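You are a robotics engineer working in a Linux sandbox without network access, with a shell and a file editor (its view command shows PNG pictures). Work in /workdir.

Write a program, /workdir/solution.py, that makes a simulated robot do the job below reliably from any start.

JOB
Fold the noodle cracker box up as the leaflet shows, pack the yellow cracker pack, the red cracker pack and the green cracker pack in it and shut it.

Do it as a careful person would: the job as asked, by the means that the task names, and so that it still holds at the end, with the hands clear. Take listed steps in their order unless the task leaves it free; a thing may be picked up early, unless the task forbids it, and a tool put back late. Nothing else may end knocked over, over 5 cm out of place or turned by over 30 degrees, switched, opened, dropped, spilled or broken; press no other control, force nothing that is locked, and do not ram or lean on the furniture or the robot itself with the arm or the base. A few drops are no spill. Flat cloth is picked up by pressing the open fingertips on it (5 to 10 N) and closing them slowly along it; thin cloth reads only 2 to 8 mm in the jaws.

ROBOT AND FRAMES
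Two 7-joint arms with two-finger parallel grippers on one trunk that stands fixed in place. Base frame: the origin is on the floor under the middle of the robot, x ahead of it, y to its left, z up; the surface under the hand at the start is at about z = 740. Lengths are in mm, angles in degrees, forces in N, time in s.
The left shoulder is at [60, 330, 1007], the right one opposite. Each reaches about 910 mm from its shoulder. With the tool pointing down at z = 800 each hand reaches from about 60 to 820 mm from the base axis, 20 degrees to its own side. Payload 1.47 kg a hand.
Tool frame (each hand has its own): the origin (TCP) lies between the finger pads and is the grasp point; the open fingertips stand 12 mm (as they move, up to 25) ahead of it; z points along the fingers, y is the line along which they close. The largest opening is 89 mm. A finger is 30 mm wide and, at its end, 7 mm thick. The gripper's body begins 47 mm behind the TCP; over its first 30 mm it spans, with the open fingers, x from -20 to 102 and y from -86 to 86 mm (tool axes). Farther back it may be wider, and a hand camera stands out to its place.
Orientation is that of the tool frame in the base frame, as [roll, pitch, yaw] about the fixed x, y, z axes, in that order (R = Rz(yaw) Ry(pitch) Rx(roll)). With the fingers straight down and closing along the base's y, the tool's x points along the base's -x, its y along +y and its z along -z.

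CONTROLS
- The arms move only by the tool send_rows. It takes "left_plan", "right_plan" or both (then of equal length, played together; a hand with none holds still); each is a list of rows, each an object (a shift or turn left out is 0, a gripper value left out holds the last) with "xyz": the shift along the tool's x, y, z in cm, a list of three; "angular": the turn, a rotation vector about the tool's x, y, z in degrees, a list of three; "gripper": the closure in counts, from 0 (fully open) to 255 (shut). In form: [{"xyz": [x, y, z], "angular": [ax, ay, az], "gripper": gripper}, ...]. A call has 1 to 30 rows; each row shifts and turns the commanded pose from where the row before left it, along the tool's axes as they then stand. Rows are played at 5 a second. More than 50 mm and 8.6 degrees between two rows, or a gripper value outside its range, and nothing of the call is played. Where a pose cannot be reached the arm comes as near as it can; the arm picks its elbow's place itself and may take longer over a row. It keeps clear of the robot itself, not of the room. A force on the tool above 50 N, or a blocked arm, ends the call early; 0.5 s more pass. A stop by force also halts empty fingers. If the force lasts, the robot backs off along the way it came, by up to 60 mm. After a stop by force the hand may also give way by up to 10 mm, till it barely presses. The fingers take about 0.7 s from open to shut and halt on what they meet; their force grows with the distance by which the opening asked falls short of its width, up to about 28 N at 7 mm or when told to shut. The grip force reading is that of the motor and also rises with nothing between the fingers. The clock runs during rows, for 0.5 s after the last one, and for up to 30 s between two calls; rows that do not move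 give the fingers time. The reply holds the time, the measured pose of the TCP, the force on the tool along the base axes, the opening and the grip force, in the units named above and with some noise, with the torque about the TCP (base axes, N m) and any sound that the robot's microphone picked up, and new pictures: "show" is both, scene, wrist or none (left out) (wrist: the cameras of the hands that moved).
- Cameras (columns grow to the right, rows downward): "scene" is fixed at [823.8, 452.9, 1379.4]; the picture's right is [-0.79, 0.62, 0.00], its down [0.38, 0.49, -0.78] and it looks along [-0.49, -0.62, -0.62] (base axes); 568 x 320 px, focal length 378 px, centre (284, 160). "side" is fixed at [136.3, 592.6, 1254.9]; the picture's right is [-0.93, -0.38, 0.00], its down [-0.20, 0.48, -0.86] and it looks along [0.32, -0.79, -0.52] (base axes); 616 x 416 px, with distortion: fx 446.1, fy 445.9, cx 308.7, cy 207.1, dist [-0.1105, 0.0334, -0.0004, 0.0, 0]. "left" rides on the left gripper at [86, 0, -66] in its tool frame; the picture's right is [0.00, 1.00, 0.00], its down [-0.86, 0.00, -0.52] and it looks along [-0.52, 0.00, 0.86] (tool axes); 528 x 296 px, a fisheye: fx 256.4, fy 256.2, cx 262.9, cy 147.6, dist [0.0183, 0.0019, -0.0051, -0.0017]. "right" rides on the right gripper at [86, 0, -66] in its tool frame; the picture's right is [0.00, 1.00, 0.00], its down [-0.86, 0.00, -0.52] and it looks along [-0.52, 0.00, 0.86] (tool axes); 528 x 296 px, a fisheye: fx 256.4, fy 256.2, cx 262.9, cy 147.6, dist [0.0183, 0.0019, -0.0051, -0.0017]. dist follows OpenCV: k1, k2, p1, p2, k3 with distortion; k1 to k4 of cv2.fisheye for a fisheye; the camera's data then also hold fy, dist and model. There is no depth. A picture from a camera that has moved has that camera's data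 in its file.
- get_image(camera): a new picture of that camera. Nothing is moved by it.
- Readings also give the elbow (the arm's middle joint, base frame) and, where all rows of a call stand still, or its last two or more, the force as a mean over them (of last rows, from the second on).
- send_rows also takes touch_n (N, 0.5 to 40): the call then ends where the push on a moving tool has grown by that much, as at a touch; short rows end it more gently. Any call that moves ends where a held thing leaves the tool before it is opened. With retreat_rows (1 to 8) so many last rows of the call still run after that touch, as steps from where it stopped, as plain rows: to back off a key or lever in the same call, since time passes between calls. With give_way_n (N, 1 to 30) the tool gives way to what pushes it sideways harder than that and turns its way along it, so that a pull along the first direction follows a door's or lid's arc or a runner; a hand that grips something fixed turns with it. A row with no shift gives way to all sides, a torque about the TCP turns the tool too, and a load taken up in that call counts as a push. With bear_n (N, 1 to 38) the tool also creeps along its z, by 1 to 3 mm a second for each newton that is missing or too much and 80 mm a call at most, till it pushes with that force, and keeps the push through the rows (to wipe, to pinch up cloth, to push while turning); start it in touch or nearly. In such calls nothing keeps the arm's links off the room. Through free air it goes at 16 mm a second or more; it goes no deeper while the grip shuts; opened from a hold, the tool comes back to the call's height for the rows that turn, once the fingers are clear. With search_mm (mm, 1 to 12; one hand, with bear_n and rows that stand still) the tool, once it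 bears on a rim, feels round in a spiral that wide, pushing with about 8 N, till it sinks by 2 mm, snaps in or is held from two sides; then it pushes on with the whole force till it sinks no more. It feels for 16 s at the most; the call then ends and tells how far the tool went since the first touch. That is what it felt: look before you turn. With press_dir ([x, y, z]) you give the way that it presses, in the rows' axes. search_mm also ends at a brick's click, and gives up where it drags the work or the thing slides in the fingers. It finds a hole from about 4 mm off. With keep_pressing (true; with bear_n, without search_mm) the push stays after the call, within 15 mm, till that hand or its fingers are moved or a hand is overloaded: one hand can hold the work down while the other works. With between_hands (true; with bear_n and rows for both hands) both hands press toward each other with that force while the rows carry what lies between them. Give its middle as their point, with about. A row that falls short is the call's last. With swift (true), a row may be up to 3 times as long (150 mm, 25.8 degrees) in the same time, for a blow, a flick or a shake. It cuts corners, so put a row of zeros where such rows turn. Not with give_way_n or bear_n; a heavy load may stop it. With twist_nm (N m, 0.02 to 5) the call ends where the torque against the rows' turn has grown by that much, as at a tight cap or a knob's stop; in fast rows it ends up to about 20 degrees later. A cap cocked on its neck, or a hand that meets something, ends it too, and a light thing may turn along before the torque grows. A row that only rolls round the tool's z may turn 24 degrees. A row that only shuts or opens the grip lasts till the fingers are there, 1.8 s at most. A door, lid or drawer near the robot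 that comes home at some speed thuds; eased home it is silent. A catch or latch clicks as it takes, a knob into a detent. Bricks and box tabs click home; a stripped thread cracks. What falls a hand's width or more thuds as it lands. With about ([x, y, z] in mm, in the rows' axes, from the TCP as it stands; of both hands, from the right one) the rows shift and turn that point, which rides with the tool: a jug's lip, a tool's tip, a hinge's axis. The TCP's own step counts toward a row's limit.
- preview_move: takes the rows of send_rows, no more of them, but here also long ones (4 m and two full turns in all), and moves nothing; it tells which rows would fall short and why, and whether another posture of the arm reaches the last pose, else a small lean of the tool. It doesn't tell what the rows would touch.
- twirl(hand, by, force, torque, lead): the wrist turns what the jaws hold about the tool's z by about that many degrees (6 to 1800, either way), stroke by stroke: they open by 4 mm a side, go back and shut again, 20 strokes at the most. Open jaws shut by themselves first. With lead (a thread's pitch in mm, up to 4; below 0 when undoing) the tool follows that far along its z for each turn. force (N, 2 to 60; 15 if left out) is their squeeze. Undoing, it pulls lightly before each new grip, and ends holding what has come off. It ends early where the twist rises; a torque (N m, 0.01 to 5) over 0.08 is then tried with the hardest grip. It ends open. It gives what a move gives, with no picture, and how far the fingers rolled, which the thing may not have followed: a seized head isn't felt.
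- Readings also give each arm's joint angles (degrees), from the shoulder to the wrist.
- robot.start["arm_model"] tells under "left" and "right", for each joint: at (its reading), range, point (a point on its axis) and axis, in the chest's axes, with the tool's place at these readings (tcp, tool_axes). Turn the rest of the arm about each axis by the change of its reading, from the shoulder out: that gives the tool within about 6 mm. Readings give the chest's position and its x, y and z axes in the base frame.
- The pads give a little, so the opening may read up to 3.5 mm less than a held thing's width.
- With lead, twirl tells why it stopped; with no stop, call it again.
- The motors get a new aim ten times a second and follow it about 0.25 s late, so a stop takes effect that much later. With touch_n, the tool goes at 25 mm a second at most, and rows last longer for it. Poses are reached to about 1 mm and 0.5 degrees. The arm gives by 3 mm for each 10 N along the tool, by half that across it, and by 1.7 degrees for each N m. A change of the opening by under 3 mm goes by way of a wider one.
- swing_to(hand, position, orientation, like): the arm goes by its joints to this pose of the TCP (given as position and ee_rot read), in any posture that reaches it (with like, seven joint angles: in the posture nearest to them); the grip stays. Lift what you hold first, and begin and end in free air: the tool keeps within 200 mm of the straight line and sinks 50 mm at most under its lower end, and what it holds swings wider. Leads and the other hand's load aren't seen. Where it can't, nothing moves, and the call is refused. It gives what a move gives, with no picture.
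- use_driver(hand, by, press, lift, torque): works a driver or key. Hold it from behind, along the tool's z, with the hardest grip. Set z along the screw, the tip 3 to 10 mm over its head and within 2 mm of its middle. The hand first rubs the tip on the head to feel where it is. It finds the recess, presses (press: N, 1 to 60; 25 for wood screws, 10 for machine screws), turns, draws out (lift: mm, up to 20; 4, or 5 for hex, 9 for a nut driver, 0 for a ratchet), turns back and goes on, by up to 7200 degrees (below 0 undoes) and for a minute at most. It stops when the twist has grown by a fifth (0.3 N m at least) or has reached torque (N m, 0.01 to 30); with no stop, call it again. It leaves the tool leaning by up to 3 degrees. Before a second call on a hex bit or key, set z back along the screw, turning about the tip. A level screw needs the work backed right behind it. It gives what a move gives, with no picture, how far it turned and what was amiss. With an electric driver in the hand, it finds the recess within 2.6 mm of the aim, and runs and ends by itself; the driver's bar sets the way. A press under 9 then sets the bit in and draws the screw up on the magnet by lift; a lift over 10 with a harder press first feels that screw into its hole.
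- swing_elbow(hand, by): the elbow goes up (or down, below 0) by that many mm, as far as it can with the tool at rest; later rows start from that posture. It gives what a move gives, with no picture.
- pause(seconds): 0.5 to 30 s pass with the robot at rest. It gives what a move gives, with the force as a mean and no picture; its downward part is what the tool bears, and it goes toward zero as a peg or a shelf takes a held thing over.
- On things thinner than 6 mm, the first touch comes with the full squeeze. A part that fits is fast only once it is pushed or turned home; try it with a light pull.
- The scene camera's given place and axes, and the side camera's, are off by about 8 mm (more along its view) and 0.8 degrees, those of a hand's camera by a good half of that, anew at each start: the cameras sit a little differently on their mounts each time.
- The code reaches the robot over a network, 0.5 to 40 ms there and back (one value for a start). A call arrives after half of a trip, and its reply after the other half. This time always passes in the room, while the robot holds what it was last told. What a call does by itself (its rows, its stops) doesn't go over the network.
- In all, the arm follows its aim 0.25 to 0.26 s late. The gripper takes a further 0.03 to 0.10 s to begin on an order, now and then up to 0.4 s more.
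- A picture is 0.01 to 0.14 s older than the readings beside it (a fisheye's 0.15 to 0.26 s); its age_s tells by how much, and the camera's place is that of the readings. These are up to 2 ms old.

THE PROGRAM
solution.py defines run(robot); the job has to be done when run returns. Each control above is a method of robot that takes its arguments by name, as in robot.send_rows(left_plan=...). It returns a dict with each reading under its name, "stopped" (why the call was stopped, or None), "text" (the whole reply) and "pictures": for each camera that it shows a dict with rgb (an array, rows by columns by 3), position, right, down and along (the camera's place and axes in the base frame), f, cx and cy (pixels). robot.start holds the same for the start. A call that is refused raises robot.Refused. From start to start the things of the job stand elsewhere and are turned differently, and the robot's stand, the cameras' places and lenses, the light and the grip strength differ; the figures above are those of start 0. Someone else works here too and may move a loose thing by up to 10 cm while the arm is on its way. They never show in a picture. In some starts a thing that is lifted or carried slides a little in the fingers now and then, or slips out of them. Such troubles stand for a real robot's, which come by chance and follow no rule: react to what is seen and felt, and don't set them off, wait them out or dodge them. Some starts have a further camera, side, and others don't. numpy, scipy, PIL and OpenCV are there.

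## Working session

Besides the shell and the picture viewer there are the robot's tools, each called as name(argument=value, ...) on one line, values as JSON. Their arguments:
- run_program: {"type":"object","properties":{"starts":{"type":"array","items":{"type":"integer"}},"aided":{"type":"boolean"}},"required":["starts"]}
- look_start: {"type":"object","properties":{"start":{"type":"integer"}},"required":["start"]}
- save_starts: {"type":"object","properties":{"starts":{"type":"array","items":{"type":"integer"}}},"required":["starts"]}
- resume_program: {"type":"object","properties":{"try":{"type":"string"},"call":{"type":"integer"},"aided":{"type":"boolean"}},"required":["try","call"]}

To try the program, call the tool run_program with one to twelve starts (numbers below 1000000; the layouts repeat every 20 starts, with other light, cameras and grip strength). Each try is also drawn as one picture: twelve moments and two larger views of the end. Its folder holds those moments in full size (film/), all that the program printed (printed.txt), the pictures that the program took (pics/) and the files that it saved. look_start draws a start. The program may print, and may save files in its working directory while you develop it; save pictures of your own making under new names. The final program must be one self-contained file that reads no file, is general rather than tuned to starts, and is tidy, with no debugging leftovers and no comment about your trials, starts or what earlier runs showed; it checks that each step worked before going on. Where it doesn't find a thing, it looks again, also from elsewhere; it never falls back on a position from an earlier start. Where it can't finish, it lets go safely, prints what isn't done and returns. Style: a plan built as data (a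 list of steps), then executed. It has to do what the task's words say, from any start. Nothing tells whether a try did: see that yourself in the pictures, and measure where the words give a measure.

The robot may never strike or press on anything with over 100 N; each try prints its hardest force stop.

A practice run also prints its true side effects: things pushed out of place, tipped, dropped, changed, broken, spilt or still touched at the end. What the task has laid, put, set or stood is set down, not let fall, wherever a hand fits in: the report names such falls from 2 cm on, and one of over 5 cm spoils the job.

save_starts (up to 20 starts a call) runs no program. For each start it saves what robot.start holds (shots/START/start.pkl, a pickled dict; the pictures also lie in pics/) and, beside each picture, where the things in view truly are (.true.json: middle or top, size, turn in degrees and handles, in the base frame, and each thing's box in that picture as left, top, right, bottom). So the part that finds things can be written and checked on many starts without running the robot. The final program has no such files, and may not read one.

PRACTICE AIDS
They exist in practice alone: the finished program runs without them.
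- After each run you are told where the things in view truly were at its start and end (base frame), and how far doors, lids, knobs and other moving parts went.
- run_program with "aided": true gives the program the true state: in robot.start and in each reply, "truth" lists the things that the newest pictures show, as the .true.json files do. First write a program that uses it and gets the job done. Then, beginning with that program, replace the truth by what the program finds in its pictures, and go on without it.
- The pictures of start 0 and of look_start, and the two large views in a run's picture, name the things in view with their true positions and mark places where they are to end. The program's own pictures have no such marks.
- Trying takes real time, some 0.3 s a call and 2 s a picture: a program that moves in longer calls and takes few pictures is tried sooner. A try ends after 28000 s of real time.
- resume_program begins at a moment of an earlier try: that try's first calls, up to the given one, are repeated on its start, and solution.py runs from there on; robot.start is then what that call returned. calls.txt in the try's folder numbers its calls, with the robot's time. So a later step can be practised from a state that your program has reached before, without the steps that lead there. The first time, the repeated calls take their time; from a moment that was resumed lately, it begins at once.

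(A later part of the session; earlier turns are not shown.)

```bash
cd /workdir; ls; ls dev src; cat src/a_geom.py src/b_model.py
```

```text
dev
pics
r.sh
runs
shots
solution.py
src
start0
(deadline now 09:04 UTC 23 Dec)
flap 172+4s -> rest 100; wing 159+3s -> 93. reverse bending >14deg loses set. 033 call 340 = wings 93/97 + flap 100, flat. Pushing the lid corner with virgin BW folds LID only (BW 16). -> raise BW by pinching the near wing.
wing pinch raise works (e21; BW rest 36). box shoots away if unbraced at phi=65 -> L must press on front wall's top corner all the way. 036 call 360 = BW creased, R behind lid, L pinching
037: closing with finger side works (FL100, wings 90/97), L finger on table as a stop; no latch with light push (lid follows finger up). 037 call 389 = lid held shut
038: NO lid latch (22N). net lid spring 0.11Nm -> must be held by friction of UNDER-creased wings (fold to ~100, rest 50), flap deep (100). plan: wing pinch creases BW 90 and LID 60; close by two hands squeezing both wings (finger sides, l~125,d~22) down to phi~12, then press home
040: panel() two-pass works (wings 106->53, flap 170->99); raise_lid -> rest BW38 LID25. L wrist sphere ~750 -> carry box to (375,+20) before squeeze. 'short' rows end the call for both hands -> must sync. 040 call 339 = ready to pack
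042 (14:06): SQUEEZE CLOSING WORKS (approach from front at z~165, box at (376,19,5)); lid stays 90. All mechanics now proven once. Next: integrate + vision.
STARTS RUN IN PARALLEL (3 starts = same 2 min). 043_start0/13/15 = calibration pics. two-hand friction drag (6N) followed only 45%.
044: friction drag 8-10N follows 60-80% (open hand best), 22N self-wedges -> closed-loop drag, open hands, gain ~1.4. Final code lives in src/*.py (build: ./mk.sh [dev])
dev:
base.py
cam.py
e1.py
e10.py
e11.py
e12.py
e13.py
e14.py
e15.py
e16.py
e17.py
e18.py
e19.py
e2.py
e20.py
e21.py
e22.py
e23.py
e24.py
e25.py
e26.py
e27.py
e28.py
e29.py
e3.py
e4.py
e5.py
e6.py
e7.py
e8.py
e9.py
h.py
maps.py
maps2.py
prims.py
t1.py
t2.py
t3.py
t4.py
t5.py
t6.py
view.py
vt.py

src:
a_geom.py
b_model.py
c_vision.py
"""Fold a FEFCO 0426 box from its flat blank, pack three cracker packs and shut it.

Lengths are in mm, angles in degrees, forces in N.  Most places are given in
the box frame: origin under the middle of the floor panel, on the table; Y
toward the front wall, X toward the far side wall, Z up.
"""
import re
from collections import namedtuple

import cv2
import numpy as np
from scipy.spatial.transform import Rotation


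class Trouble(Exception):
    """A step did not work."""


# --------------------------------------------------------------- geometry

def vec(*values):
    return np.array(values, float)


X, Y, Z = np.eye(3)


def unit(v):
    return v / np.maximum(np.linalg.norm(v, axis=-1, keepdims=True), 1e-9)


def sin(a):
    return np.sin(np.radians(a))


def cos(a):
    return np.cos(np.radians(a))


def wrap(a, period=360):
    return (a + period / 2) % period - period / 2


def bearing(v):
    return np.degrees(np.arctan2(v[1], v[0]))


def turn(rotvec):
    return Rotation.from_rotvec(rotvec, degrees=True).as_matrix()


def rotvec(matrix):
    return Rotation.from_matrix(matrix).as_rotvec(degrees=True)


def ori(camera, lean=(0, 0)):
    """Fingers down, the hand's camera toward this azimuth, its body leaning this way."""
    return turn([-lean[1], lean[0], 0]) @ turn(Z * camera) @ np.diag([1., -1, -1])


def azimuth_and_lean(axes):
    """The inverse of ori."""
    up = -axes[:, 2]
    lean = unit(up[:2]) * np.degrees(np.arccos(min(up[2], 1)))
    return bearing(turn([-lean[1], lean[0], 0]).T @ axes[:, 0]), lean


class Frame:
    """A place on the table with a heading."""

    def __init__(self, x, y, z, heading):
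        self.origin, self.heading, self.axes = vec(x, y, z), heading, turn(Z * heading)

    def to_base(self, points):
        return self.origin + np.asarray(points, float) @ self.axes.T

    def from_base(self, points):
        return (np.asarray(points, float) - self.origin) @ self.axes

    def moved(self, dx, dy, dz, turned):
        return Frame(*(self.origin + (dx, dy, dz)), self.heading + turned)

    def gap(self, other):
        """How far a point of the box may lie from its place in the other frame."""
        turned = np.radians(abs(wrap(self.heading - other.heading)))
        return np.linalg.norm((self.origin - other.origin)[:2]) + 130 * turned


# --------------------------------------------------------------- the box

CARD = 3.0                      # thickness of the board
SIDE_X, FRONT_Y = 101.5, 86.5   # the floor's creases
WALL = 48.3                     # height of the sides, the front and the back wall
TOP_Y, INNER_Y = 134.8, 141.9   # the creases of the wall top
INNER = 46.3                    # height of the inner wall, without its tabs
EAR_Y = 83.3                    # the creases of the ears
LID_X, LID_Y, FLAP_Y = 97.0, -134.8, -297.7
WING, FLAP = 40.4, 40.7
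PACK = vec(125, 52, 20)
PACK_COLOURS = ('yellow', 'red', 'green')

Panel = namedtuple('Panel', 'parent crease out outline')


def strip(half_width, y0, y1):
    return [(-half_width, y0), (half_width, y0), (half_width, y1), (-half_width, y1)]


def make_panels():
    """Each panel of the flat blank: a point on its crease, the way out from it, its outline."""
    panels = {
        'floor': Panel(None, None, None, strip(SIDE_X, -FRONT_Y, FRONT_Y)),
        'front wall': Panel('floor', Y * FRONT_Y, Y, strip(SIDE_X, FRONT_Y, TOP_Y)),
        'wall top': Panel('front wall', Y * TOP_Y, Y, strip(98.8, TOP_Y, INNER_Y)),
        'inner wall': Panel('wall top', Y * INNER_Y, Y,
                            [(-98.8, INNER_Y), (98.8, INNER_Y),
                             (96.2, INNER_Y + INNER), (-96.2, INNER_Y + INNER)]),
        'back wall': Panel('floor', -Y * FRONT_Y, -Y, strip(SIDE_X, LID_Y, -FRONT_Y)),
        'lid': Panel('back wall', Y * LID_Y, -Y, strip(LID_X, FLAP_Y, LID_Y)),
        'flap': Panel('lid', Y * FLAP_Y, -Y,
                      [(-93, FLAP_Y), (93, FLAP_Y), (82, FLAP_Y - FLAP), (-82, FLAP_Y - FLAP)]),
    }
    rim = SIDE_X + WALL
    wing = [(0, 6), (10.5, 9.5), (21, 18), (32.5, 33.5), (WING, 49.5), (WING, 142), (0, 157.3)]
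    shapes = [
        ('side', 'floor', (SIDE_X, 0), (1, 0),
         [(SIDE_X, -EAR_Y), (rim, -EAR_Y), (rim, EAR_Y), (SIDE_X, EAR_Y)]),
        ('front ear', '{} side', (0, EAR_Y), (0, 1),
         [(105, EAR_Y), (rim, EAR_Y), (147, 126.5), (136.5, 143.2), (105, 143.2)]),
        ('back ear', '{} side', (0, -EAR_Y), (0, -1),
         [(105, -EAR_Y), (rim, -EAR_Y), (146.7, -122), (137.5, -139.3), (105, -139.3)]),
        ('wing', 'lid', (LID_X, 0), (1, 0), [(LID_X + d, LID_Y - s) for d, s in wing]),
    ]
    for which, sign in (('near', -1), ('far', 1)):
        for name, parent, crease, out, outline in shapes:
            panels[f'{which} {name}'] = Panel(
                parent.format(which), vec(sign * crease[0], crease[1], 0),
                vec(sign * out[0], out[1], 0), [(sign * x, y) for x, y in outline])
    return panels


PANELS = make_panels()


def place_panels(folds):
    """Where each panel's middle plane lies in the box frame, as axes and offset."""
    placed = {}
    for name, panel in PANELS.items():
        if panel.parent is None:
            placed[name] = np.eye(3), Z * CARD / 2
        else:
            axes, offset = placed[panel.parent]
            fold = turn(np.cross(panel.out, Z) * folds[name])
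            placed[name] = axes @ fold, offset + axes @ (panel.crease - fold @ panel.crease)
    return placed


def borders(name):
    """The straight borders of a panel: start, end and outward normal."""
    corners = np.array([(x, y, 0.) for x, y in PANELS[name].outline])
    starts, ends = corners, np.roll(corners, -1, axis=0)
    normals = unit(np.cross(ends - starts, Z))
    normals *= np.sign(np.sum(normals * (starts - corners.mean(0)), axis=1))[:, None]
    return starts, ends, normals


BORDERS = {name: borders(name) for name in PANELS}


def sample_borders(spacing=6):
    """Points along all borders: panel number, place, outward normal, whether it is a cut edge."""
    rows = []
    for number, name in enumerate(PANELS):
        creases = [p for n, p in PANELS.items() if p.parent and name in (n, p.parent)]
        for start, end, normal in zip(*BORDERS[name]):
            cut = not any(abs(normal @ p.out) > 0.999 and abs((start - p.crease) @ p.out) < 0.1
                          for p in creases)
            count = max(1, int(np.linalg.norm(end - start) / spacing))
            rows += [(number, start + (end - start) * (i + 0.5) / count, normal, cut)
                     for i in range(count)]
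    return [np.array(column) for column in zip(*rows)]


EDGE_PANEL, EDGE_POINT, EDGE_NORMAL, EDGE_CUT = sample_borders()


def board_depth(placed, eye, points):
    """How far along each ray from the eye through a point the board is first met (1: at it)."""
    nearest = np.full(len(points), np.inf)
    for name, (axes, offset) in placed.items():
        start, rays = (eye - offset) @ axes, (points - eye) @ axes
        depth = -start[2] / np.where(abs(rays[:, 2]) < 1e-9, 1e-9, rays[:, 2])
        corners, _, normals = BORDERS[name]
        outside = (start + rays * depth[:, None]) @ normals.T - np.sum(corners * normals, axis=1)
        hit = (outside.max(axis=1) <= 0) & (depth > 0)
        nearest = np.where(hit, np.minimum(nearest, depth), nearest)
    return nearest
```

```bash
cd /workdir; cat src/c_vision.py; cat dev/vt.py
```

```text
# --------------------------------------------------------------- seeing

class View:
    """A hand camera's picture; mount is the error of the camera's place (shift, turn)."""

    def __init__(self, hand, picture, blobs, mount):
        self.hand, self.picture, self.blobs = hand, picture, blobs
        self.rgb = np.asarray(picture['rgb'], np.float32)
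        self.green = cv2.GaussianBlur(self.rgb[..., 1], (0, 0), 0.7)
        self.set_mount(mount)

    def set_mount(self, mount):
        axes = np.array([self.picture[key] for key in ('right', 'down', 'along')], float).T
        self.eye = np.asarray(self.picture['position'], float) + axes @ mount[:3]
        self.axes = axes @ turn(mount[3:])

    def project(self, points):
        p = self.picture
        local = (points - self.eye) @ self.axes
        radius = np.hypot(local[..., 0], local[..., 1]) + 1e-9
        angle = np.arctan2(radius, local[..., 2])
        bent = angle * (1 + sum(k * angle ** (2 * i + 2) for i, k in enumerate(p['dist'])))
        scale = np.where(angle < 1.35, bent, 10) / radius
        return local[..., :2] * scale[..., None] * (p['f'], p['fy']) + (p['cx'], p['cy'])

    def shows(self, points):
        """Which points lie in the picture and are not hidden by a hand."""
        pixels = self.project(points)
        height, width = self.green.shape
        seen = np.all((pixels > 5) & (pixels < (width - 6, height - 6)), axis=-1)
        seen &= np.linalg.norm(pixels - (width / 2, height / 2), axis=-1) < 0.51 * width
        rays = points - self.eye
        length = np.linalg.norm(rays, axis=-1)
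        for centre, radius in self.blobs:
            along = np.clip(rays @ (centre - self.eye) / length, 0, length)
            nearest = self.eye + rays * (along / length)[..., None]
            seen &= np.linalg.norm(nearest - centre, axis=-1) > radius
        return seen

    @staticmethod
    def read(image, pixels):
        pixels = pixels.astype(np.float32)
        return cv2.remap(image, pixels[..., 0], pixels[..., 1], cv2.INTER_LINEAR,
                         borderMode=cv2.BORDER_REPLICATE)

    def from_above(self, image, middle, reach, cell):
        """The image laid on the level plane through middle, and where it is valid."""
        steps = np.arange(-reach, reach + cell / 2, cell)
        points = middle + steps[None, :, None] * X + steps[:, None, None] * Y
        return self.read(image, self.project(points)), self.shows(points)

    def find_steps(self, image, pixels, normals, reach):
        """Along each normal, the offset and the contrast of the best step from high to low."""
        offsets = np.arange(-reach - 2, reach + 2.1, 0.5)
        values = self.read(image, pixels[:, None] + normals[:, None] * offsets[None, :, None])
        drop = values[:, :-4] - values[:, 4:]
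        offsets = offsets[2:-2]
        peak = (drop[:, 1:-1] >= drop[:, :-2]) & (drop[:, 1:-1] > drop[:, 2:])
        contrast = drop[:, 1:-1] / (values[:, 1:-5] + 10)
        score = np.where(peak, contrast, 0) * np.exp(-0.5 * (offsets[1:-1] / (reach + 1)) ** 2)
        rows, best = np.arange(len(pixels)), score.argmax(axis=1)
        before, at, after = (drop[rows, best + i] for i in range(3))
        fine = 0.25 * (before - after) / np.minimum(before - 2 * at + after, -1e-6)
        found = np.where(peak[rows, best], contrast[rows, best], 0)
        return offsets[best + 1] + np.clip(fine, -0.25, 0.25), found


def solve(residuals, spread, rounds=3):
    """Robust least squares about zero; spread tells how far each unknown may be off."""
    values = np.zeros(len(spread))
    for _ in range(rounds):
        errors, scale = residuals(values)
        slopes = np.array([(residuals(values + step)[0] - errors) / 0.01
                           for step in np.eye(len(values)) * 0.01]).T
        weights = 0.3 / (1 + (errors / scale) ** 2) ** 2
        normal = slopes.T @ (slopes * weights[:, None]) + np.diag(1 / spread ** 2)
        values = values - np.linalg.solve(normal, slopes.T @ (errors * weights) + values / spread ** 2)
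    return values, np.sqrt(np.diag(np.linalg.inv(normal)))


def on_panels(placed, numbers, points):
    axes, offsets = (np.array(column)[numbers] for column in zip(*placed.values()))
    return np.einsum('nij,nj->ni', axes, points) + offsets


def visible_edges(view, frame, folds):
    """The borders at which this view should pass from pale board to something dark.

    Gives each one's panel, its place on that panel, its pixel and the outward normal there.
    """
    placed, eye = place_panels(folds), frame.from_base(view.eye)
    axes = np.array([a for a, _ in placed.values()])[EDGE_PANEL]
    middle = on_panels(placed, EDGE_PANEL, EDGE_POINT)
    distance = np.linalg.norm(eye - middle, axis=1)
    to_eye = np.einsum('nji,nj->ni', axes, unit(eye - middle))
    across = unit(np.cross(np.cross(Z, EDGE_NORMAL), to_eye))
    slant = np.sum(across * EDGE_NORMAL, axis=1)
    across *= np.sign(slant)[:, None]
    face = Z * np.sign(to_eye[:, 2:])
    local = EDGE_POINT + np.where(EDGE_CUT[:, None], face, across) * CARD / 2
    points = on_panels(placed, EDGE_PANEL, local)
    pixel_size = distance / view.picture['f']
    outward = np.einsum('nij,nj->ni', axes, across) * pixel_size[:, None]
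    in_front = 1 - 12 / distance
    beyond = board_depth(placed, eye, points + 3 * outward)
    before = board_depth(placed, eye, points - 2.5 * outward)
    band = -np.sum(across * face, axis=1) * CARD / pixel_size
    usable = np.isinf(beyond) | (EDGE_CUT & (band > 1.3) & (beyond > in_front))
    usable &= np.isfinite(before) & (before > in_front)
    usable &= ~EDGE_CUT | (abs(slant) > 0.2)
    usable &= view.shows(frame.to_base(points))
    pixels = view.project(frame.to_base(points[usable]))
    tangents = np.einsum('nij,nj->ni', axes, np.cross(Z, EDGE_NORMAL))[usable]
    along = unit(view.project(frame.to_base(points[usable] + tangents)) - pixels)
    normals = along[:, ::-1] * (1, -1)
    out = view.project(frame.to_base((points + outward)[usable])) - pixels
    normals *= np.sign(np.sum(normals * out, axis=1))[:, None]
    return EDGE_PANEL[usable], local[usable], pixels, normals


Fit = namedtuple('Fit', 'frame folds doubt share count')


def fit_box(views, frame, folds, free=(), mounts=None, reaches=(12, 7, 4, 2.5, 2.5)):
    """Fit the box's place, the folds named in free and, if given, the cameras' mounts."""
    folds, free = dict(folds), list(free)
    hands = sorted({view.hand for view in views}) if mounts else []
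    spread = np.r_[30, 30, 8, [15] * len(free), [4, 4, 4, 0.5, 0.5, 0.5] * len(hands)]
    known = 3 + len(free)

    def changed(values):
        for view in views if hands else ():
            first = known + 6 * hands.index(view.hand)
            view.set_mount(mounts[view.hand] + values[first:first + 6])
        return (frame.moved(*values[:2], 0, values[2]),
                {**folds, **{name: folds[name] + v for name, v in zip(free, values[3:])}})

    for reach in reaches:
        matches, count = [], 0
        for view in views:
            panels, local, pixels, normals = visible_edges(view, frame, folds)
            if len(panels):
                offsets, contrast = view.find_steps(view.green, pixels, normals, reach)
                good = contrast > 0.12
                targets = pixels + normals * offsets[:, None]
                matches.append((view, panels[good], local[good], targets[good], normals[good]))
                count += len(panels)
        if sum(len(match[1]) for match in matches) < 20:
            return Fit(frame, folds, np.full(known, np.inf), 0, count)

        def residuals(values):
            new_frame, new_folds = changed(values)
            placed = place_panels(new_folds)
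            errors = [np.sum((view.project(new_frame.to_base(on_panels(placed, panels, local)))
                              - targets) * normals, axis=1)
                      for view, panels, local, targets, normals in matches]
            return np.concatenate(errors), 0.6 * reach

        values, doubt = solve(residuals, spread)
        share = np.sum(abs(residuals(values)[0]) < 1.2) / count
        frame, folds = changed(values)
        for i, hand in enumerate(hands):
            mounts[hand] = mounts[hand] + values[known + 6 * i:known + 6 * i + 6]
    return Fit(frame, folds, doubt[:known], share, count)


def slopes_of(image, blur):
    image = cv2.GaussianBlur(image, (0, 0), blur)
    return cv2.Sobel(image, cv2.CV_32F, 1, 0) / 8, cv2.Sobel(image, cv2.CV_32F, 0, 1) / 8


def search_box(view, frame, folds, reach, headings):
    """The likeliest place of the box within reach of frame, by its outline on the table."""
    cell, half = 4, 360
    plane = frame.origin + Z * CARD
    image, valid = view.from_above(np.log(view.green + 10), plane, reach + half, cell)
    gx, gy = slopes_of(image, 1)
    gain = cv2.erode(valid.astype(np.float32), np.ones((5, 5))) / (np.hypot(gx, gy) + 0.08)
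    gx, gy = gx * gain, gy * gain
    placed, best = place_panels(folds), (-np.inf, frame)
    for heading in headings:
        turned = frame.moved(0, 0, 0, heading)
        shape = np.zeros((2 * half // cell + 1,) * 2, np.float32)
        for name, (axes, offset) in placed.items():
            rays = turned.to_base(BORDERS[name][0] @ axes.T + offset) - view.eye
            shadow = view.eye + rays * ((plane[2] - view.eye[2]) / np.minimum(rays[:, 2:], -20))
            cv2.fillConvexPoly(shape, np.int32(np.round((shadow - plane + half)[:, :2] / cell)), 1)
        sx, sy = slopes_of(shape, 1.5)
        score = (cv2.matchTemplate(gx, sx, cv2.TM_CCORR) + cv2.matchTemplate(gy, sy, cv2.TM_CCORR))
        _, top, _, (column, row) = cv2.minMaxLoc(score)
        if top > best[0]:
            best = top, turned.moved(column * cell - reach, row * cell - reach, 0, 0)
    return best[1]


def tint(view, colour):
    """How strongly each pixel has a pack's colour: above 0 on the pack, below 0 on wood and board."""
    red, green, blue = cv2.split(cv2.GaussianBlur(view.rgb, (0, 0), 0.7))
    excess, neutral = {
        'yellow': (np.minimum(green, np.minimum(3 * green - 1.5 * red, 4 * red - 3.3 * green)) - blue, 0.12),
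        'red': (red - 1.5 * np.maximum(green, blue) + 0.5 * blue, 0.14),
        'green': (green - np.maximum(red, 0.8 * blue), 0.01),
    }[colour]
    return np.clip((excess / (red + green + blue + 20) - neutral) * 1000, -70, 200)


def fit_pack(view, colour, frame):
    """Fit a pack that lies flat to its outline; gives its place and the share that fits."""
    image, share = tint(view, colour), 0
    for reach in (7, 4, 2.5, 2.5):
        eye, points, outs = frame.from_base(view.eye), [], []
        for out, half, along, length in ((X, PACK[0] / 2, Y, PACK[1]), (Y, PACK[1] / 2, X, PACK[0])):
            for sign in (1, -1):
                height = 0 if sign * eye @ out > half else PACK[2]
                for s in np.linspace(-0.42, 0.42, 16):
                    points.append(sign * half * out + s * length * along + height * Z)
                    outs.append(sign * out)
        seen = view.shows(frame.to_base(points))
        if seen.sum() < 30:
            return frame, 0
        points, outs = np.array(points)[seen], np.array(outs)[seen]
        pixels = view.project(frame.to_base(points))
        normals = unit(view.project(frame.to_base(points + np.cross(outs, Z))) - pixels)[:, ::-1] * (1, -1)
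        normals *= np.sign(np.sum(normals * (view.project(frame.to_base(points + outs)) - pixels),
                                  axis=1))[:, None]
        offsets, contrast = view.find_steps(image + 170, pixels, normals, reach)
        targets = pixels + normals * np.where(contrast > 0.08, offsets, 50)[:, None]

        def residuals(values):
            moved = frame.moved(*values[:2], 0, values[2]).to_base(points + outs * values[3])
            return np.sum((view.project(moved) - targets) * normals, axis=1), 0.7 * reach

        values, _ = solve(residuals, vec(20, 20, 10, 1))
        share = np.mean(abs(residuals(values)[0]) < 1.8)
        frame = frame.moved(*values[:2], 0, values[2])
    return frame, share


def find_pack(view, colour, middle, reach):
    """The place of a pack that lies within reach of middle, or None."""
    cell, half = 3, 78
    image, valid = view.from_above(tint(view, colour), middle + Z * PACK[2] * 0.6, reach + half, cell)
    image = np.clip(cv2.dilate(image, np.ones((2, 2))), 0, 50) / 50 * valid.astype(np.float32)
    steps, headings, scores = np.arange(-half, half + 1, cell), range(0, 180, 6), []
    for heading in headings:
        along = abs(steps[None] * cos(heading) + steps[:, None] * sin(heading))
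        across = abs(steps[:, None] * cos(heading) - steps[None] * sin(heading))
        outside = np.maximum(along - PACK[0] / 2, across - PACK[1] / 2)
        tray = (outside < 0) & (np.hypot(along - 36, across) > 20)
        ring = (outside > 5) & (outside < 14)
        shape = np.float32(tray / tray.sum() - ring / ring.sum())
        scores.append(cv2.matchTemplate(image, shape, cv2.TM_CCORR))
    score, best = np.max(scores, axis=0), np.argmax(scores, axis=0)
    for _ in range(4):
        _, top, _, (column, row) = cv2.minMaxLoc(score)
        if top < 0.25:
            break
        place = middle + (column * cell - reach, row * cell - reach, 0)
        frame, share = fit_pack(view, colour, Frame(*place, headings[best[row, column]]))
        if share > 0.75:
            return frame
        cv2.circle(score, (column, row), 15, 0, -1)
    return None

import sys,pickle,glob,time
exec(''.join(open('/workdir/src/'+f).read() for f in ('a_geom.py','b_model.py','c_vision.py')))
np.set_printoptions(suppress=True,precision=2,linewidth=200)
TN={'right side':'near side','left side':'far side','right front ear':'near front ear','left front ear':'far front ear','right back ear':'near back ear','left back ear':'far back ear','right lid wing':'near wing','left lid wing':'far wing','lid flap':'flap','front wall':'front wall','wall top':'wall top','inner wall':'inner wall','back wall':'back wall','lid':'lid'}
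def tipz(w): return 24.6-54.4+np.sqrt(55**2-(w/2-8.5)**2)
def blobs(rep,own):
    out=[]
    for h in ('left','right'):
        p=vec(*rep[h+'_position']); R=Rotation.from_euler('xyz',rep[h+'_ee_rot'],degrees=True).as_matrix(); w=rep[h+'_grip_width']; t=tipz(w)
        L=[((0,s*(w/2+y),t-z),r) for s in (1,-1) for y,z,r in ((4,8,18),(8,28,22),(12,55,28))]+[((0,0,-75),45)]
        if h!=own: L+=[((86,0,-80),42),((0,0,-140),65),((0,0,-220),75),((0,0,-300),90)]
        out+=[(p+R@vec(*c),r) for c,r in L]
    return out
def load(run):
    D=pickle.load(open(glob.glob(f'/workdir/runs/{run}*')[0]+'/log.pkl','rb')); out=[]; folds={n:0. for n in PANELS}; fr=None; rep=None; k=0
    for p in D['pics']:
        while k<p['n']:
            r=D['hist'][k]; k+=1
            if 'left_position' in r: rep=r
            for t in r.get('truth',[]):
                n=t['name'].replace('noodle cracker box ','')
                if n in TN and 'now' in t: folds[TN[n]]=t['now']
                if t['name']=='noodle cracker box': fr=Frame(*t['centre'][:2],740,t['yaw']%360-180)
        if p['cam'] in('left','right') and rep: out.append((View(p['cam'],p,blobs(rep,p['cam']),np.zeros(6)),fr,dict(folds)))
    return out
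def draw(v,fr,folds,sc=1.5):
    im=cv2.resize(v.picture['rgb'],None,fx=sc,fy=sc,interpolation=cv2.INTER_CUBIC)
    pa,lo,px,no=visible_edges(v,fr,folds)
    if len(px):
        off,c=v.find_steps(v.green,px,no,2.5)
        for p,o,k in zip(px,off,c): cv2.circle(im,tuple(int(round(a*4)) for a in (p+0.5)*sc-0.5),5,(0,255,0) if abs(o)<1.2 and k>0.12 else (255,0,0),-1,cv2.LINE_AA,2)
    return im
def sheet(ims,k=2):
    while len(ims)%k: ims.append(ims[0]*0)
    cv2.imwrite('/workdir/pics/v.png',np.vstack([np.hstack(ims[i:i+k]) for i in range(0,len(ims),k)])[...,::-1])
```

```bash
cd /workdir; cat dev/base.py
```

```text
import numpy as np, cv2, json, pickle, os, re
from scipy.spatial.transform import Rotation as Rot
np.set_printoptions(suppress=True, precision=1, linewidth=200)
HANDS=('left','right')
def V(*a): return np.array(a,float)
def unit(v): v=np.asarray(v,float); return v/np.linalg.norm(v)
def Rrpy(r): return Rot.from_euler('xyz', r, degrees=True).as_matrix()
def rpy(R): return [float(v) for v in Rot.from_matrix(R).as_euler('xyz', degrees=True)]
def rot(axis, deg): return Rot.from_rotvec(unit(axis)*np.radians(deg)).as_matrix()
def RZ(d): return rot([0,0,1],d)
def rv(R): return Rot.from_matrix(R).as_rotvec()
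def Rv(v): return Rot.from_rotvec(v).as_matrix()
def sin(d): return np.sin(np.radians(d))
def cos(d): return np.cos(np.radians(d))
FLIP=np.diag([1.,-1,-1])   # fingers down, camera toward +x
def ori(cam, lean=(0,0)):
    """camera azimuth; lean = direction*degrees in which the hand's body leans"""
    return Rv(np.radians([-lean[1],lean[0],0]))@RZ(cam)@FLIP
def split(R):
    u=-R[:,2]; h=np.hypot(u[0],u[1]); a=np.degrees(np.arctan2(h,u[2]))
    lean=u[:2]/max(h,1e-9)*a
    x=Rv(np.radians([-lean[1],lean[0],0])).T@R[:,0]
    return np.degrees(np.arctan2(x[1],x[0])),lean
def tipz(w): return 24.6-54.4+np.sqrt(55**2-(w/2-8.5)**2)
def counts(w): return int(np.clip(round((88.7-w)/0.348),0,255))
LOG=open('log.txt','a')
def say(*a): print(*a,file=LOG,flush=True)
SH={'left':V(60,330),'right':V(60,-330)}
NAMES=['right side','left side','right front ear','left front ear','front wall','wall top','inner wall','right back ear','left back ear','back wall','lid','right lid wing','left lid wing','lid flap']
SHORT=['RS','LS','RFE','LFE','FW','WT','IW','RBE','LBE','BW','LID','RW','LW','FL']
KNOWN=('stopped','text','clock','chest position','chest axes','truth','pictures','arm_model','taken')
class Kin:
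    def __init__(s,m,chest):
        s.at=V(*m['at']); s.pt=np.array(m['point'])+chest; s.ax=np.array(m['axis']); s.rng=np.array(m['range'])
        s.tcp=V(*m['tcp'])+chest; s.R=np.array(m['tool_axes']).T
    def fk(s,q):
        R=np.eye(3); t=np.zeros(3); pts=[]; axs=[]
        for p,a,d in zip(s.pt,s.ax,q-s.at):
            pts.append(R@p+t); axs.append(R@a); Q=rot(a,d); t=t+R@(p-Q@p); R=R@Q
        return R@s.tcp+t,R@s.R,np.array(pts),np.array(axs)
    def ik(s,p,R,j3=0,q=None):
        if q is None:
            q=V(0,10,j3,110,0,70,0); d=(p-R[:,2]*247-s.pt[0]); q[0]=np.degrees(np.arctan2(d[1],d[0]))*np.sign(s.ax[0][2])-j3
            R0=s.fk(q)[1]; q[6]=((split(R)[0]-split(R0)[0]+180)%360-180)*np.sign(s.ax[6][2])
        q=q.copy()
        for i in range(60):
            t,Rq,pts,axs=s.fk(q); e=np.r_[p-t,rv(R@Rq.T)*300]
            if np.linalg.norm(e)<0.05: break
            J=np.hstack([np.cross(axs,t-pts),axs*300]).T; J[:,2]=0
            dq=np.degrees(J.T@np.linalg.solve(J@J.T+100*np.eye(6),e)); q+=dq*min(1,15/abs(dq).max())
            q[6]=(q[6]+180)%360-180; q[:6]=np.clip(q[:6],s.rng[:6,0],s.rng[:6,1])
        return q,float(np.linalg.norm(e))
class Bot:
    def __init__(s, robot):
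        s.r=robot; s.n=0; s.both=False; s.truth={}; s.pics=[]; s.hist=[]
        s.o=V(0,0,740); s.B=np.eye(3); s.w={}
        s.take(robot.start)
        st=robot.start if 'arm_model' in robot.start else pickle.load(open('/workdir/shots/2/start.pkl','rb'))
        s.kin={h:Kin(st['arm_model'][h],V(*st['chest position'])) for h in HANDS}
        s.cp={h:s.p[h].copy() for h in HANDS}; s.cR={h:s.R[h].copy() for h in HANDS}
        s.cw={h:s.w[h] for h in HANDS}
    def take(s, rep):
        for t in rep.get('truth',[]): s.truth[t['name'].replace('noodle cracker ','').replace('box ','')]=t
        s.fresh={t['name'].replace('noodle cracker ','').replace('box ','') for t in rep.get('truth',[])}
        if 'left_position' not in rep: return
        s.last=rep
        s.p={h:V(*rep[h+'_position']) for h in HANDS}
        s.R={h:Rrpy(rep[h+'_ee_rot']) for h in HANDS}
        s.w={h:rep[h+'_grip_width'] for h in HANDS}
        s.F={h:V(*rep.get(h+'_mean force',rep[h+'_wrist_force'])) for h in HANDS}
    def frame(s,x,y,a): s.o=V(x,y,740); s.B=RZ(a)
    def true_frame(s):
        t=s.truth['box']; s.frame(t['centre'][0],t['centre'][1],(t['yaw']%360)-180)
    def tip(s,h): return s.B.T@(s.p[h]+s.R[h][:,2]*tipz(s.w[h])-s.o)
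    def ctip(s,h): return s.B.T@(s.cp[h]+s.cR[h][:,2]*tipz(s.cw[h])-s.o)
    def ang(s,n): return s.truth.get(n,{}).get('now')
    def show(s,tag,hands=HANDS):
        t=s.truth.get('box'); line=f"{s.n:3d} {s.last.get('clock',0):4.0f}s {tag:8s}"
        for h in hands: line+=f" {h[0].upper()}{s.tip(h)} F{s.B.T@s.F[h]} w{s.w[h]:.0f}"
        if t: line+=f" box{s.B.T@(V(*t['centre'])-s.o)}{(t['yaw']%360)-180-np.degrees(rv(s.B)[2]):.0f}/{t['tilt']}"
        line+=' '+' '.join(f"{k}{'=' if n in s.fresh else '?'}{s.ang(n):.0f}" for n,k in zip(NAMES,SHORT) if abs(s.ang(n) or 0)>0.6)
        for k in s.last:
            if 'out of reach' in k or 'short' in k: line+=' REACH:'+str(s.last[k])[:60]
        if s.last.get('stopped'): line+=' STOP:'+s.last['stopped'][11:45]
        for k in s.last:
            if 'sound' in k or 'hear' in k or k not in KNOWN and k.split('_')[0] not in HANDS and 'allow' not in k and 'stop' not in k and 'reach' not in k: line+=f' {k}:{s.last[k]}'
        say(line)
    def call(s,name,**kw):
        rep=getattr(s.r,name)(**kw); s.n+=1; s.take(rep); s.hist.append({k:v for k,v in rep.items() if k!='pictures'}); return rep
    def pic(s,cam):
        rep=s.call('get_image',camera=cam); p=rep['pictures'][cam]; s.pics.append(dict(p,n=s.n,cam=cam,truth=rep.get('truth'))); return p
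    def wait(s,t=0.5): return s.call('pause',seconds=t)
    def world(s,way):
        """way: tip (box frame), R (box frame), width"""
        t,R,w=way; R=s.B@R
        return s.o+s.B@V(*t)-R[:,2]*tipz(w),R,w
    def cur(s,h): return (s.ctip(h),s.B.T@s.cR[h],s.cw[h])
    def azim(s,h,p,R):
        c,lean=split(R); d=(p-R[:,2]*247)[:2]-SH[h]; d=np.degrees(np.arctan2(d[1],d[0]))
        return (c-d+180)%360-180+d,lean
    def swing(s,h,way,j3=0):
        p,R,w=s.world(way); q,err=s.kin[h].ik(p,R,j3)
        if abs(w-s.cw[h])>1: s.call('send_rows',**{h+'_plan':[{'gripper':counts(w) if w>0 else 255}]}); s.cw[h]=w
        s.call('swing_to',hand=h,position=[float(v) for v in p],orientation=rpy(R),like=[float(v) for v in q])
        s.cp[h],s.cR[h]=p,R; s.show('swing',(h,)); say('    q',V(*s.last[h+'_joint angles']),'want',q,round(err,1))
    def dense(s,h,ways,step,astep):
        out=[]; p0,R0,w0=s.cp[h],s.cR[h],s.cw[h]
        for way in ways:
            p1,R1,w1=s.world(way)
            big=np.linalg.norm(rv(R0.T@R1))>0.9
            c0,l0=s.azim(h,p0,R0); c1,l1=s.azim(h,p1,R1)
            if not big: c1=c0+(c1-c0+180)%360-180
            a=abs(c1-c0)+np.linalg.norm(l1-l0) if big else np.degrees(np.linalg.norm(rv(R0.T@R1)))*1.05
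            n=max(1,int(np.ceil(max(np.linalg.norm(p1-p0)/step,a/astep)-1e-6)))
            t0=p0+R0[:,2]*tipz(w0); t1=p1+R1[:,2]*tipz(w1)
            seg=[]
            for i in range(1,n+1):
                u=i/n; R=ori(c0+(c1-c0)*u,l0+(l1-l0)*u); w=w0+(w1-w0)*u
                seg.append((t0+(t1-t0)*u-R[:,2]*tipz(w),R,w))
            out.append(seg); p0,R0,w0=p1,R1,w1
        return out
    def go(s,tag='',left=None,right=None,step=40,astep=8,settle=0,sync=False,**kw):
        plans={h:w for h,w in (('left',left),('right',right)) if w is not None}
        poses={h:sum(s.dense(h,w,step,astep),[]) for h,w in plans.items()}
        n=max(len(p) for p in poses.values())+settle
        for h in poses: poses[h]+=[poses[h][-1]]*(n-len(poses[h]))
        k=0; again=0
        while k<n:
            args={}
            for h in poses:
                p0,R0,w0=s.cp[h],s.cR[h],s.cw[h]; rows=[]
                for p,R,w in poses[h][k:k+30]:
                    row={'xyz':[float(v) for v in R0.T@(p-p0)/10],'angular':[float(v) for v in np.degrees(rv(R0.T@R))]}
                    if abs(w-w0)>1e-6: row['gripper']=counts(w) if w>0 else 255
                    rows.append(row); p0,R0,w0=p,R,w
                args[h+'_plan']=rows
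            rep=s.call('send_rows',**args,**kw); done=min(n,k+30)
            if rep['stopped']:
                m=re.search(r'row (\d+)',rep['stopped']); done=k+(int(m.group(1)) if m else 1)
            for h in poses:
                s.cp[h],s.cR[h],s.cw[h]=poses[h][min(done,n)-1]
                if rep['stopped']: s.cp[h],s.cR[h]=s.p[h].copy(),s.R[h].copy()
            k=done
            if any('out of reach' in key or 'short' in key for key in rep): s.show('SHORT'); raise RuntimeError('reach')
            if rep['stopped']:
                if 'held thing' in rep['stopped'] and again<4: again+=1; k=done-1; say('    (held-thing stop, going on)')
                else: break
        if sync:
            for h in poses: s.cp[h],s.cR[h]=s.p[h].copy(),s.R[h].copy()
        if tag: s.show(tag,tuple(poses) if not s.both else HANDS)
        return rep
    def at(s,tag,**kw):
        s.go('',settle=1,sync=True,**kw); s.go(tag,**{h:kw[h][-1:] for h in HANDS if h in kw})
    def hold(s,h,pt,R,N=24,w=0):
        low=14.5*abs(R[2,0])+(w/2+5)*abs(R[2,1])
        s.at('',**{h:[(V(*pt)+V(0,0,low+25),R,w),(V(*pt)+V(0,0,low+5),R,w)]})
        d=s.p[h][:2]-SH[h]; d=-s.cR[h].T@V(*unit(d),0)*N*0.14/10/5
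        s.call('send_rows',**{h+'_plan':[{}]*2+[{'xyz':[float(v) for v in d]}]*5+[{}]*3},bear_n=N,keep_pressing=True,press_dir=[float(v) for v in -R[2]])
        s.cp[h],s.cR[h]=s.p[h].copy(),s.R[h].copy(); s.show('hold',(h,))
    def up(s,h,dz,**kw):
        t,R,w=s.cur(h); return s.go('',**{h:[(t+V(0,0,dz),R,w)]},sync=True,**kw)
    def save(s): pickle.dump({'pics':s.pics,'hist':s.hist},open('log.pkl','wb'))
def pad(pt,R,w,toward):
    """way whose finger with its pad facing `toward` has its tip's pad edge at pt"""
    y=R[:,1]*np.sign(R[:,1]@V(*toward)); return (V(*pt)+y*w/2,R,w)
def run(robot):
    b=Bot(robot)
    try: main(b)
    except RuntimeError as e: say('FAILED',e)
    finally: b.save()
```

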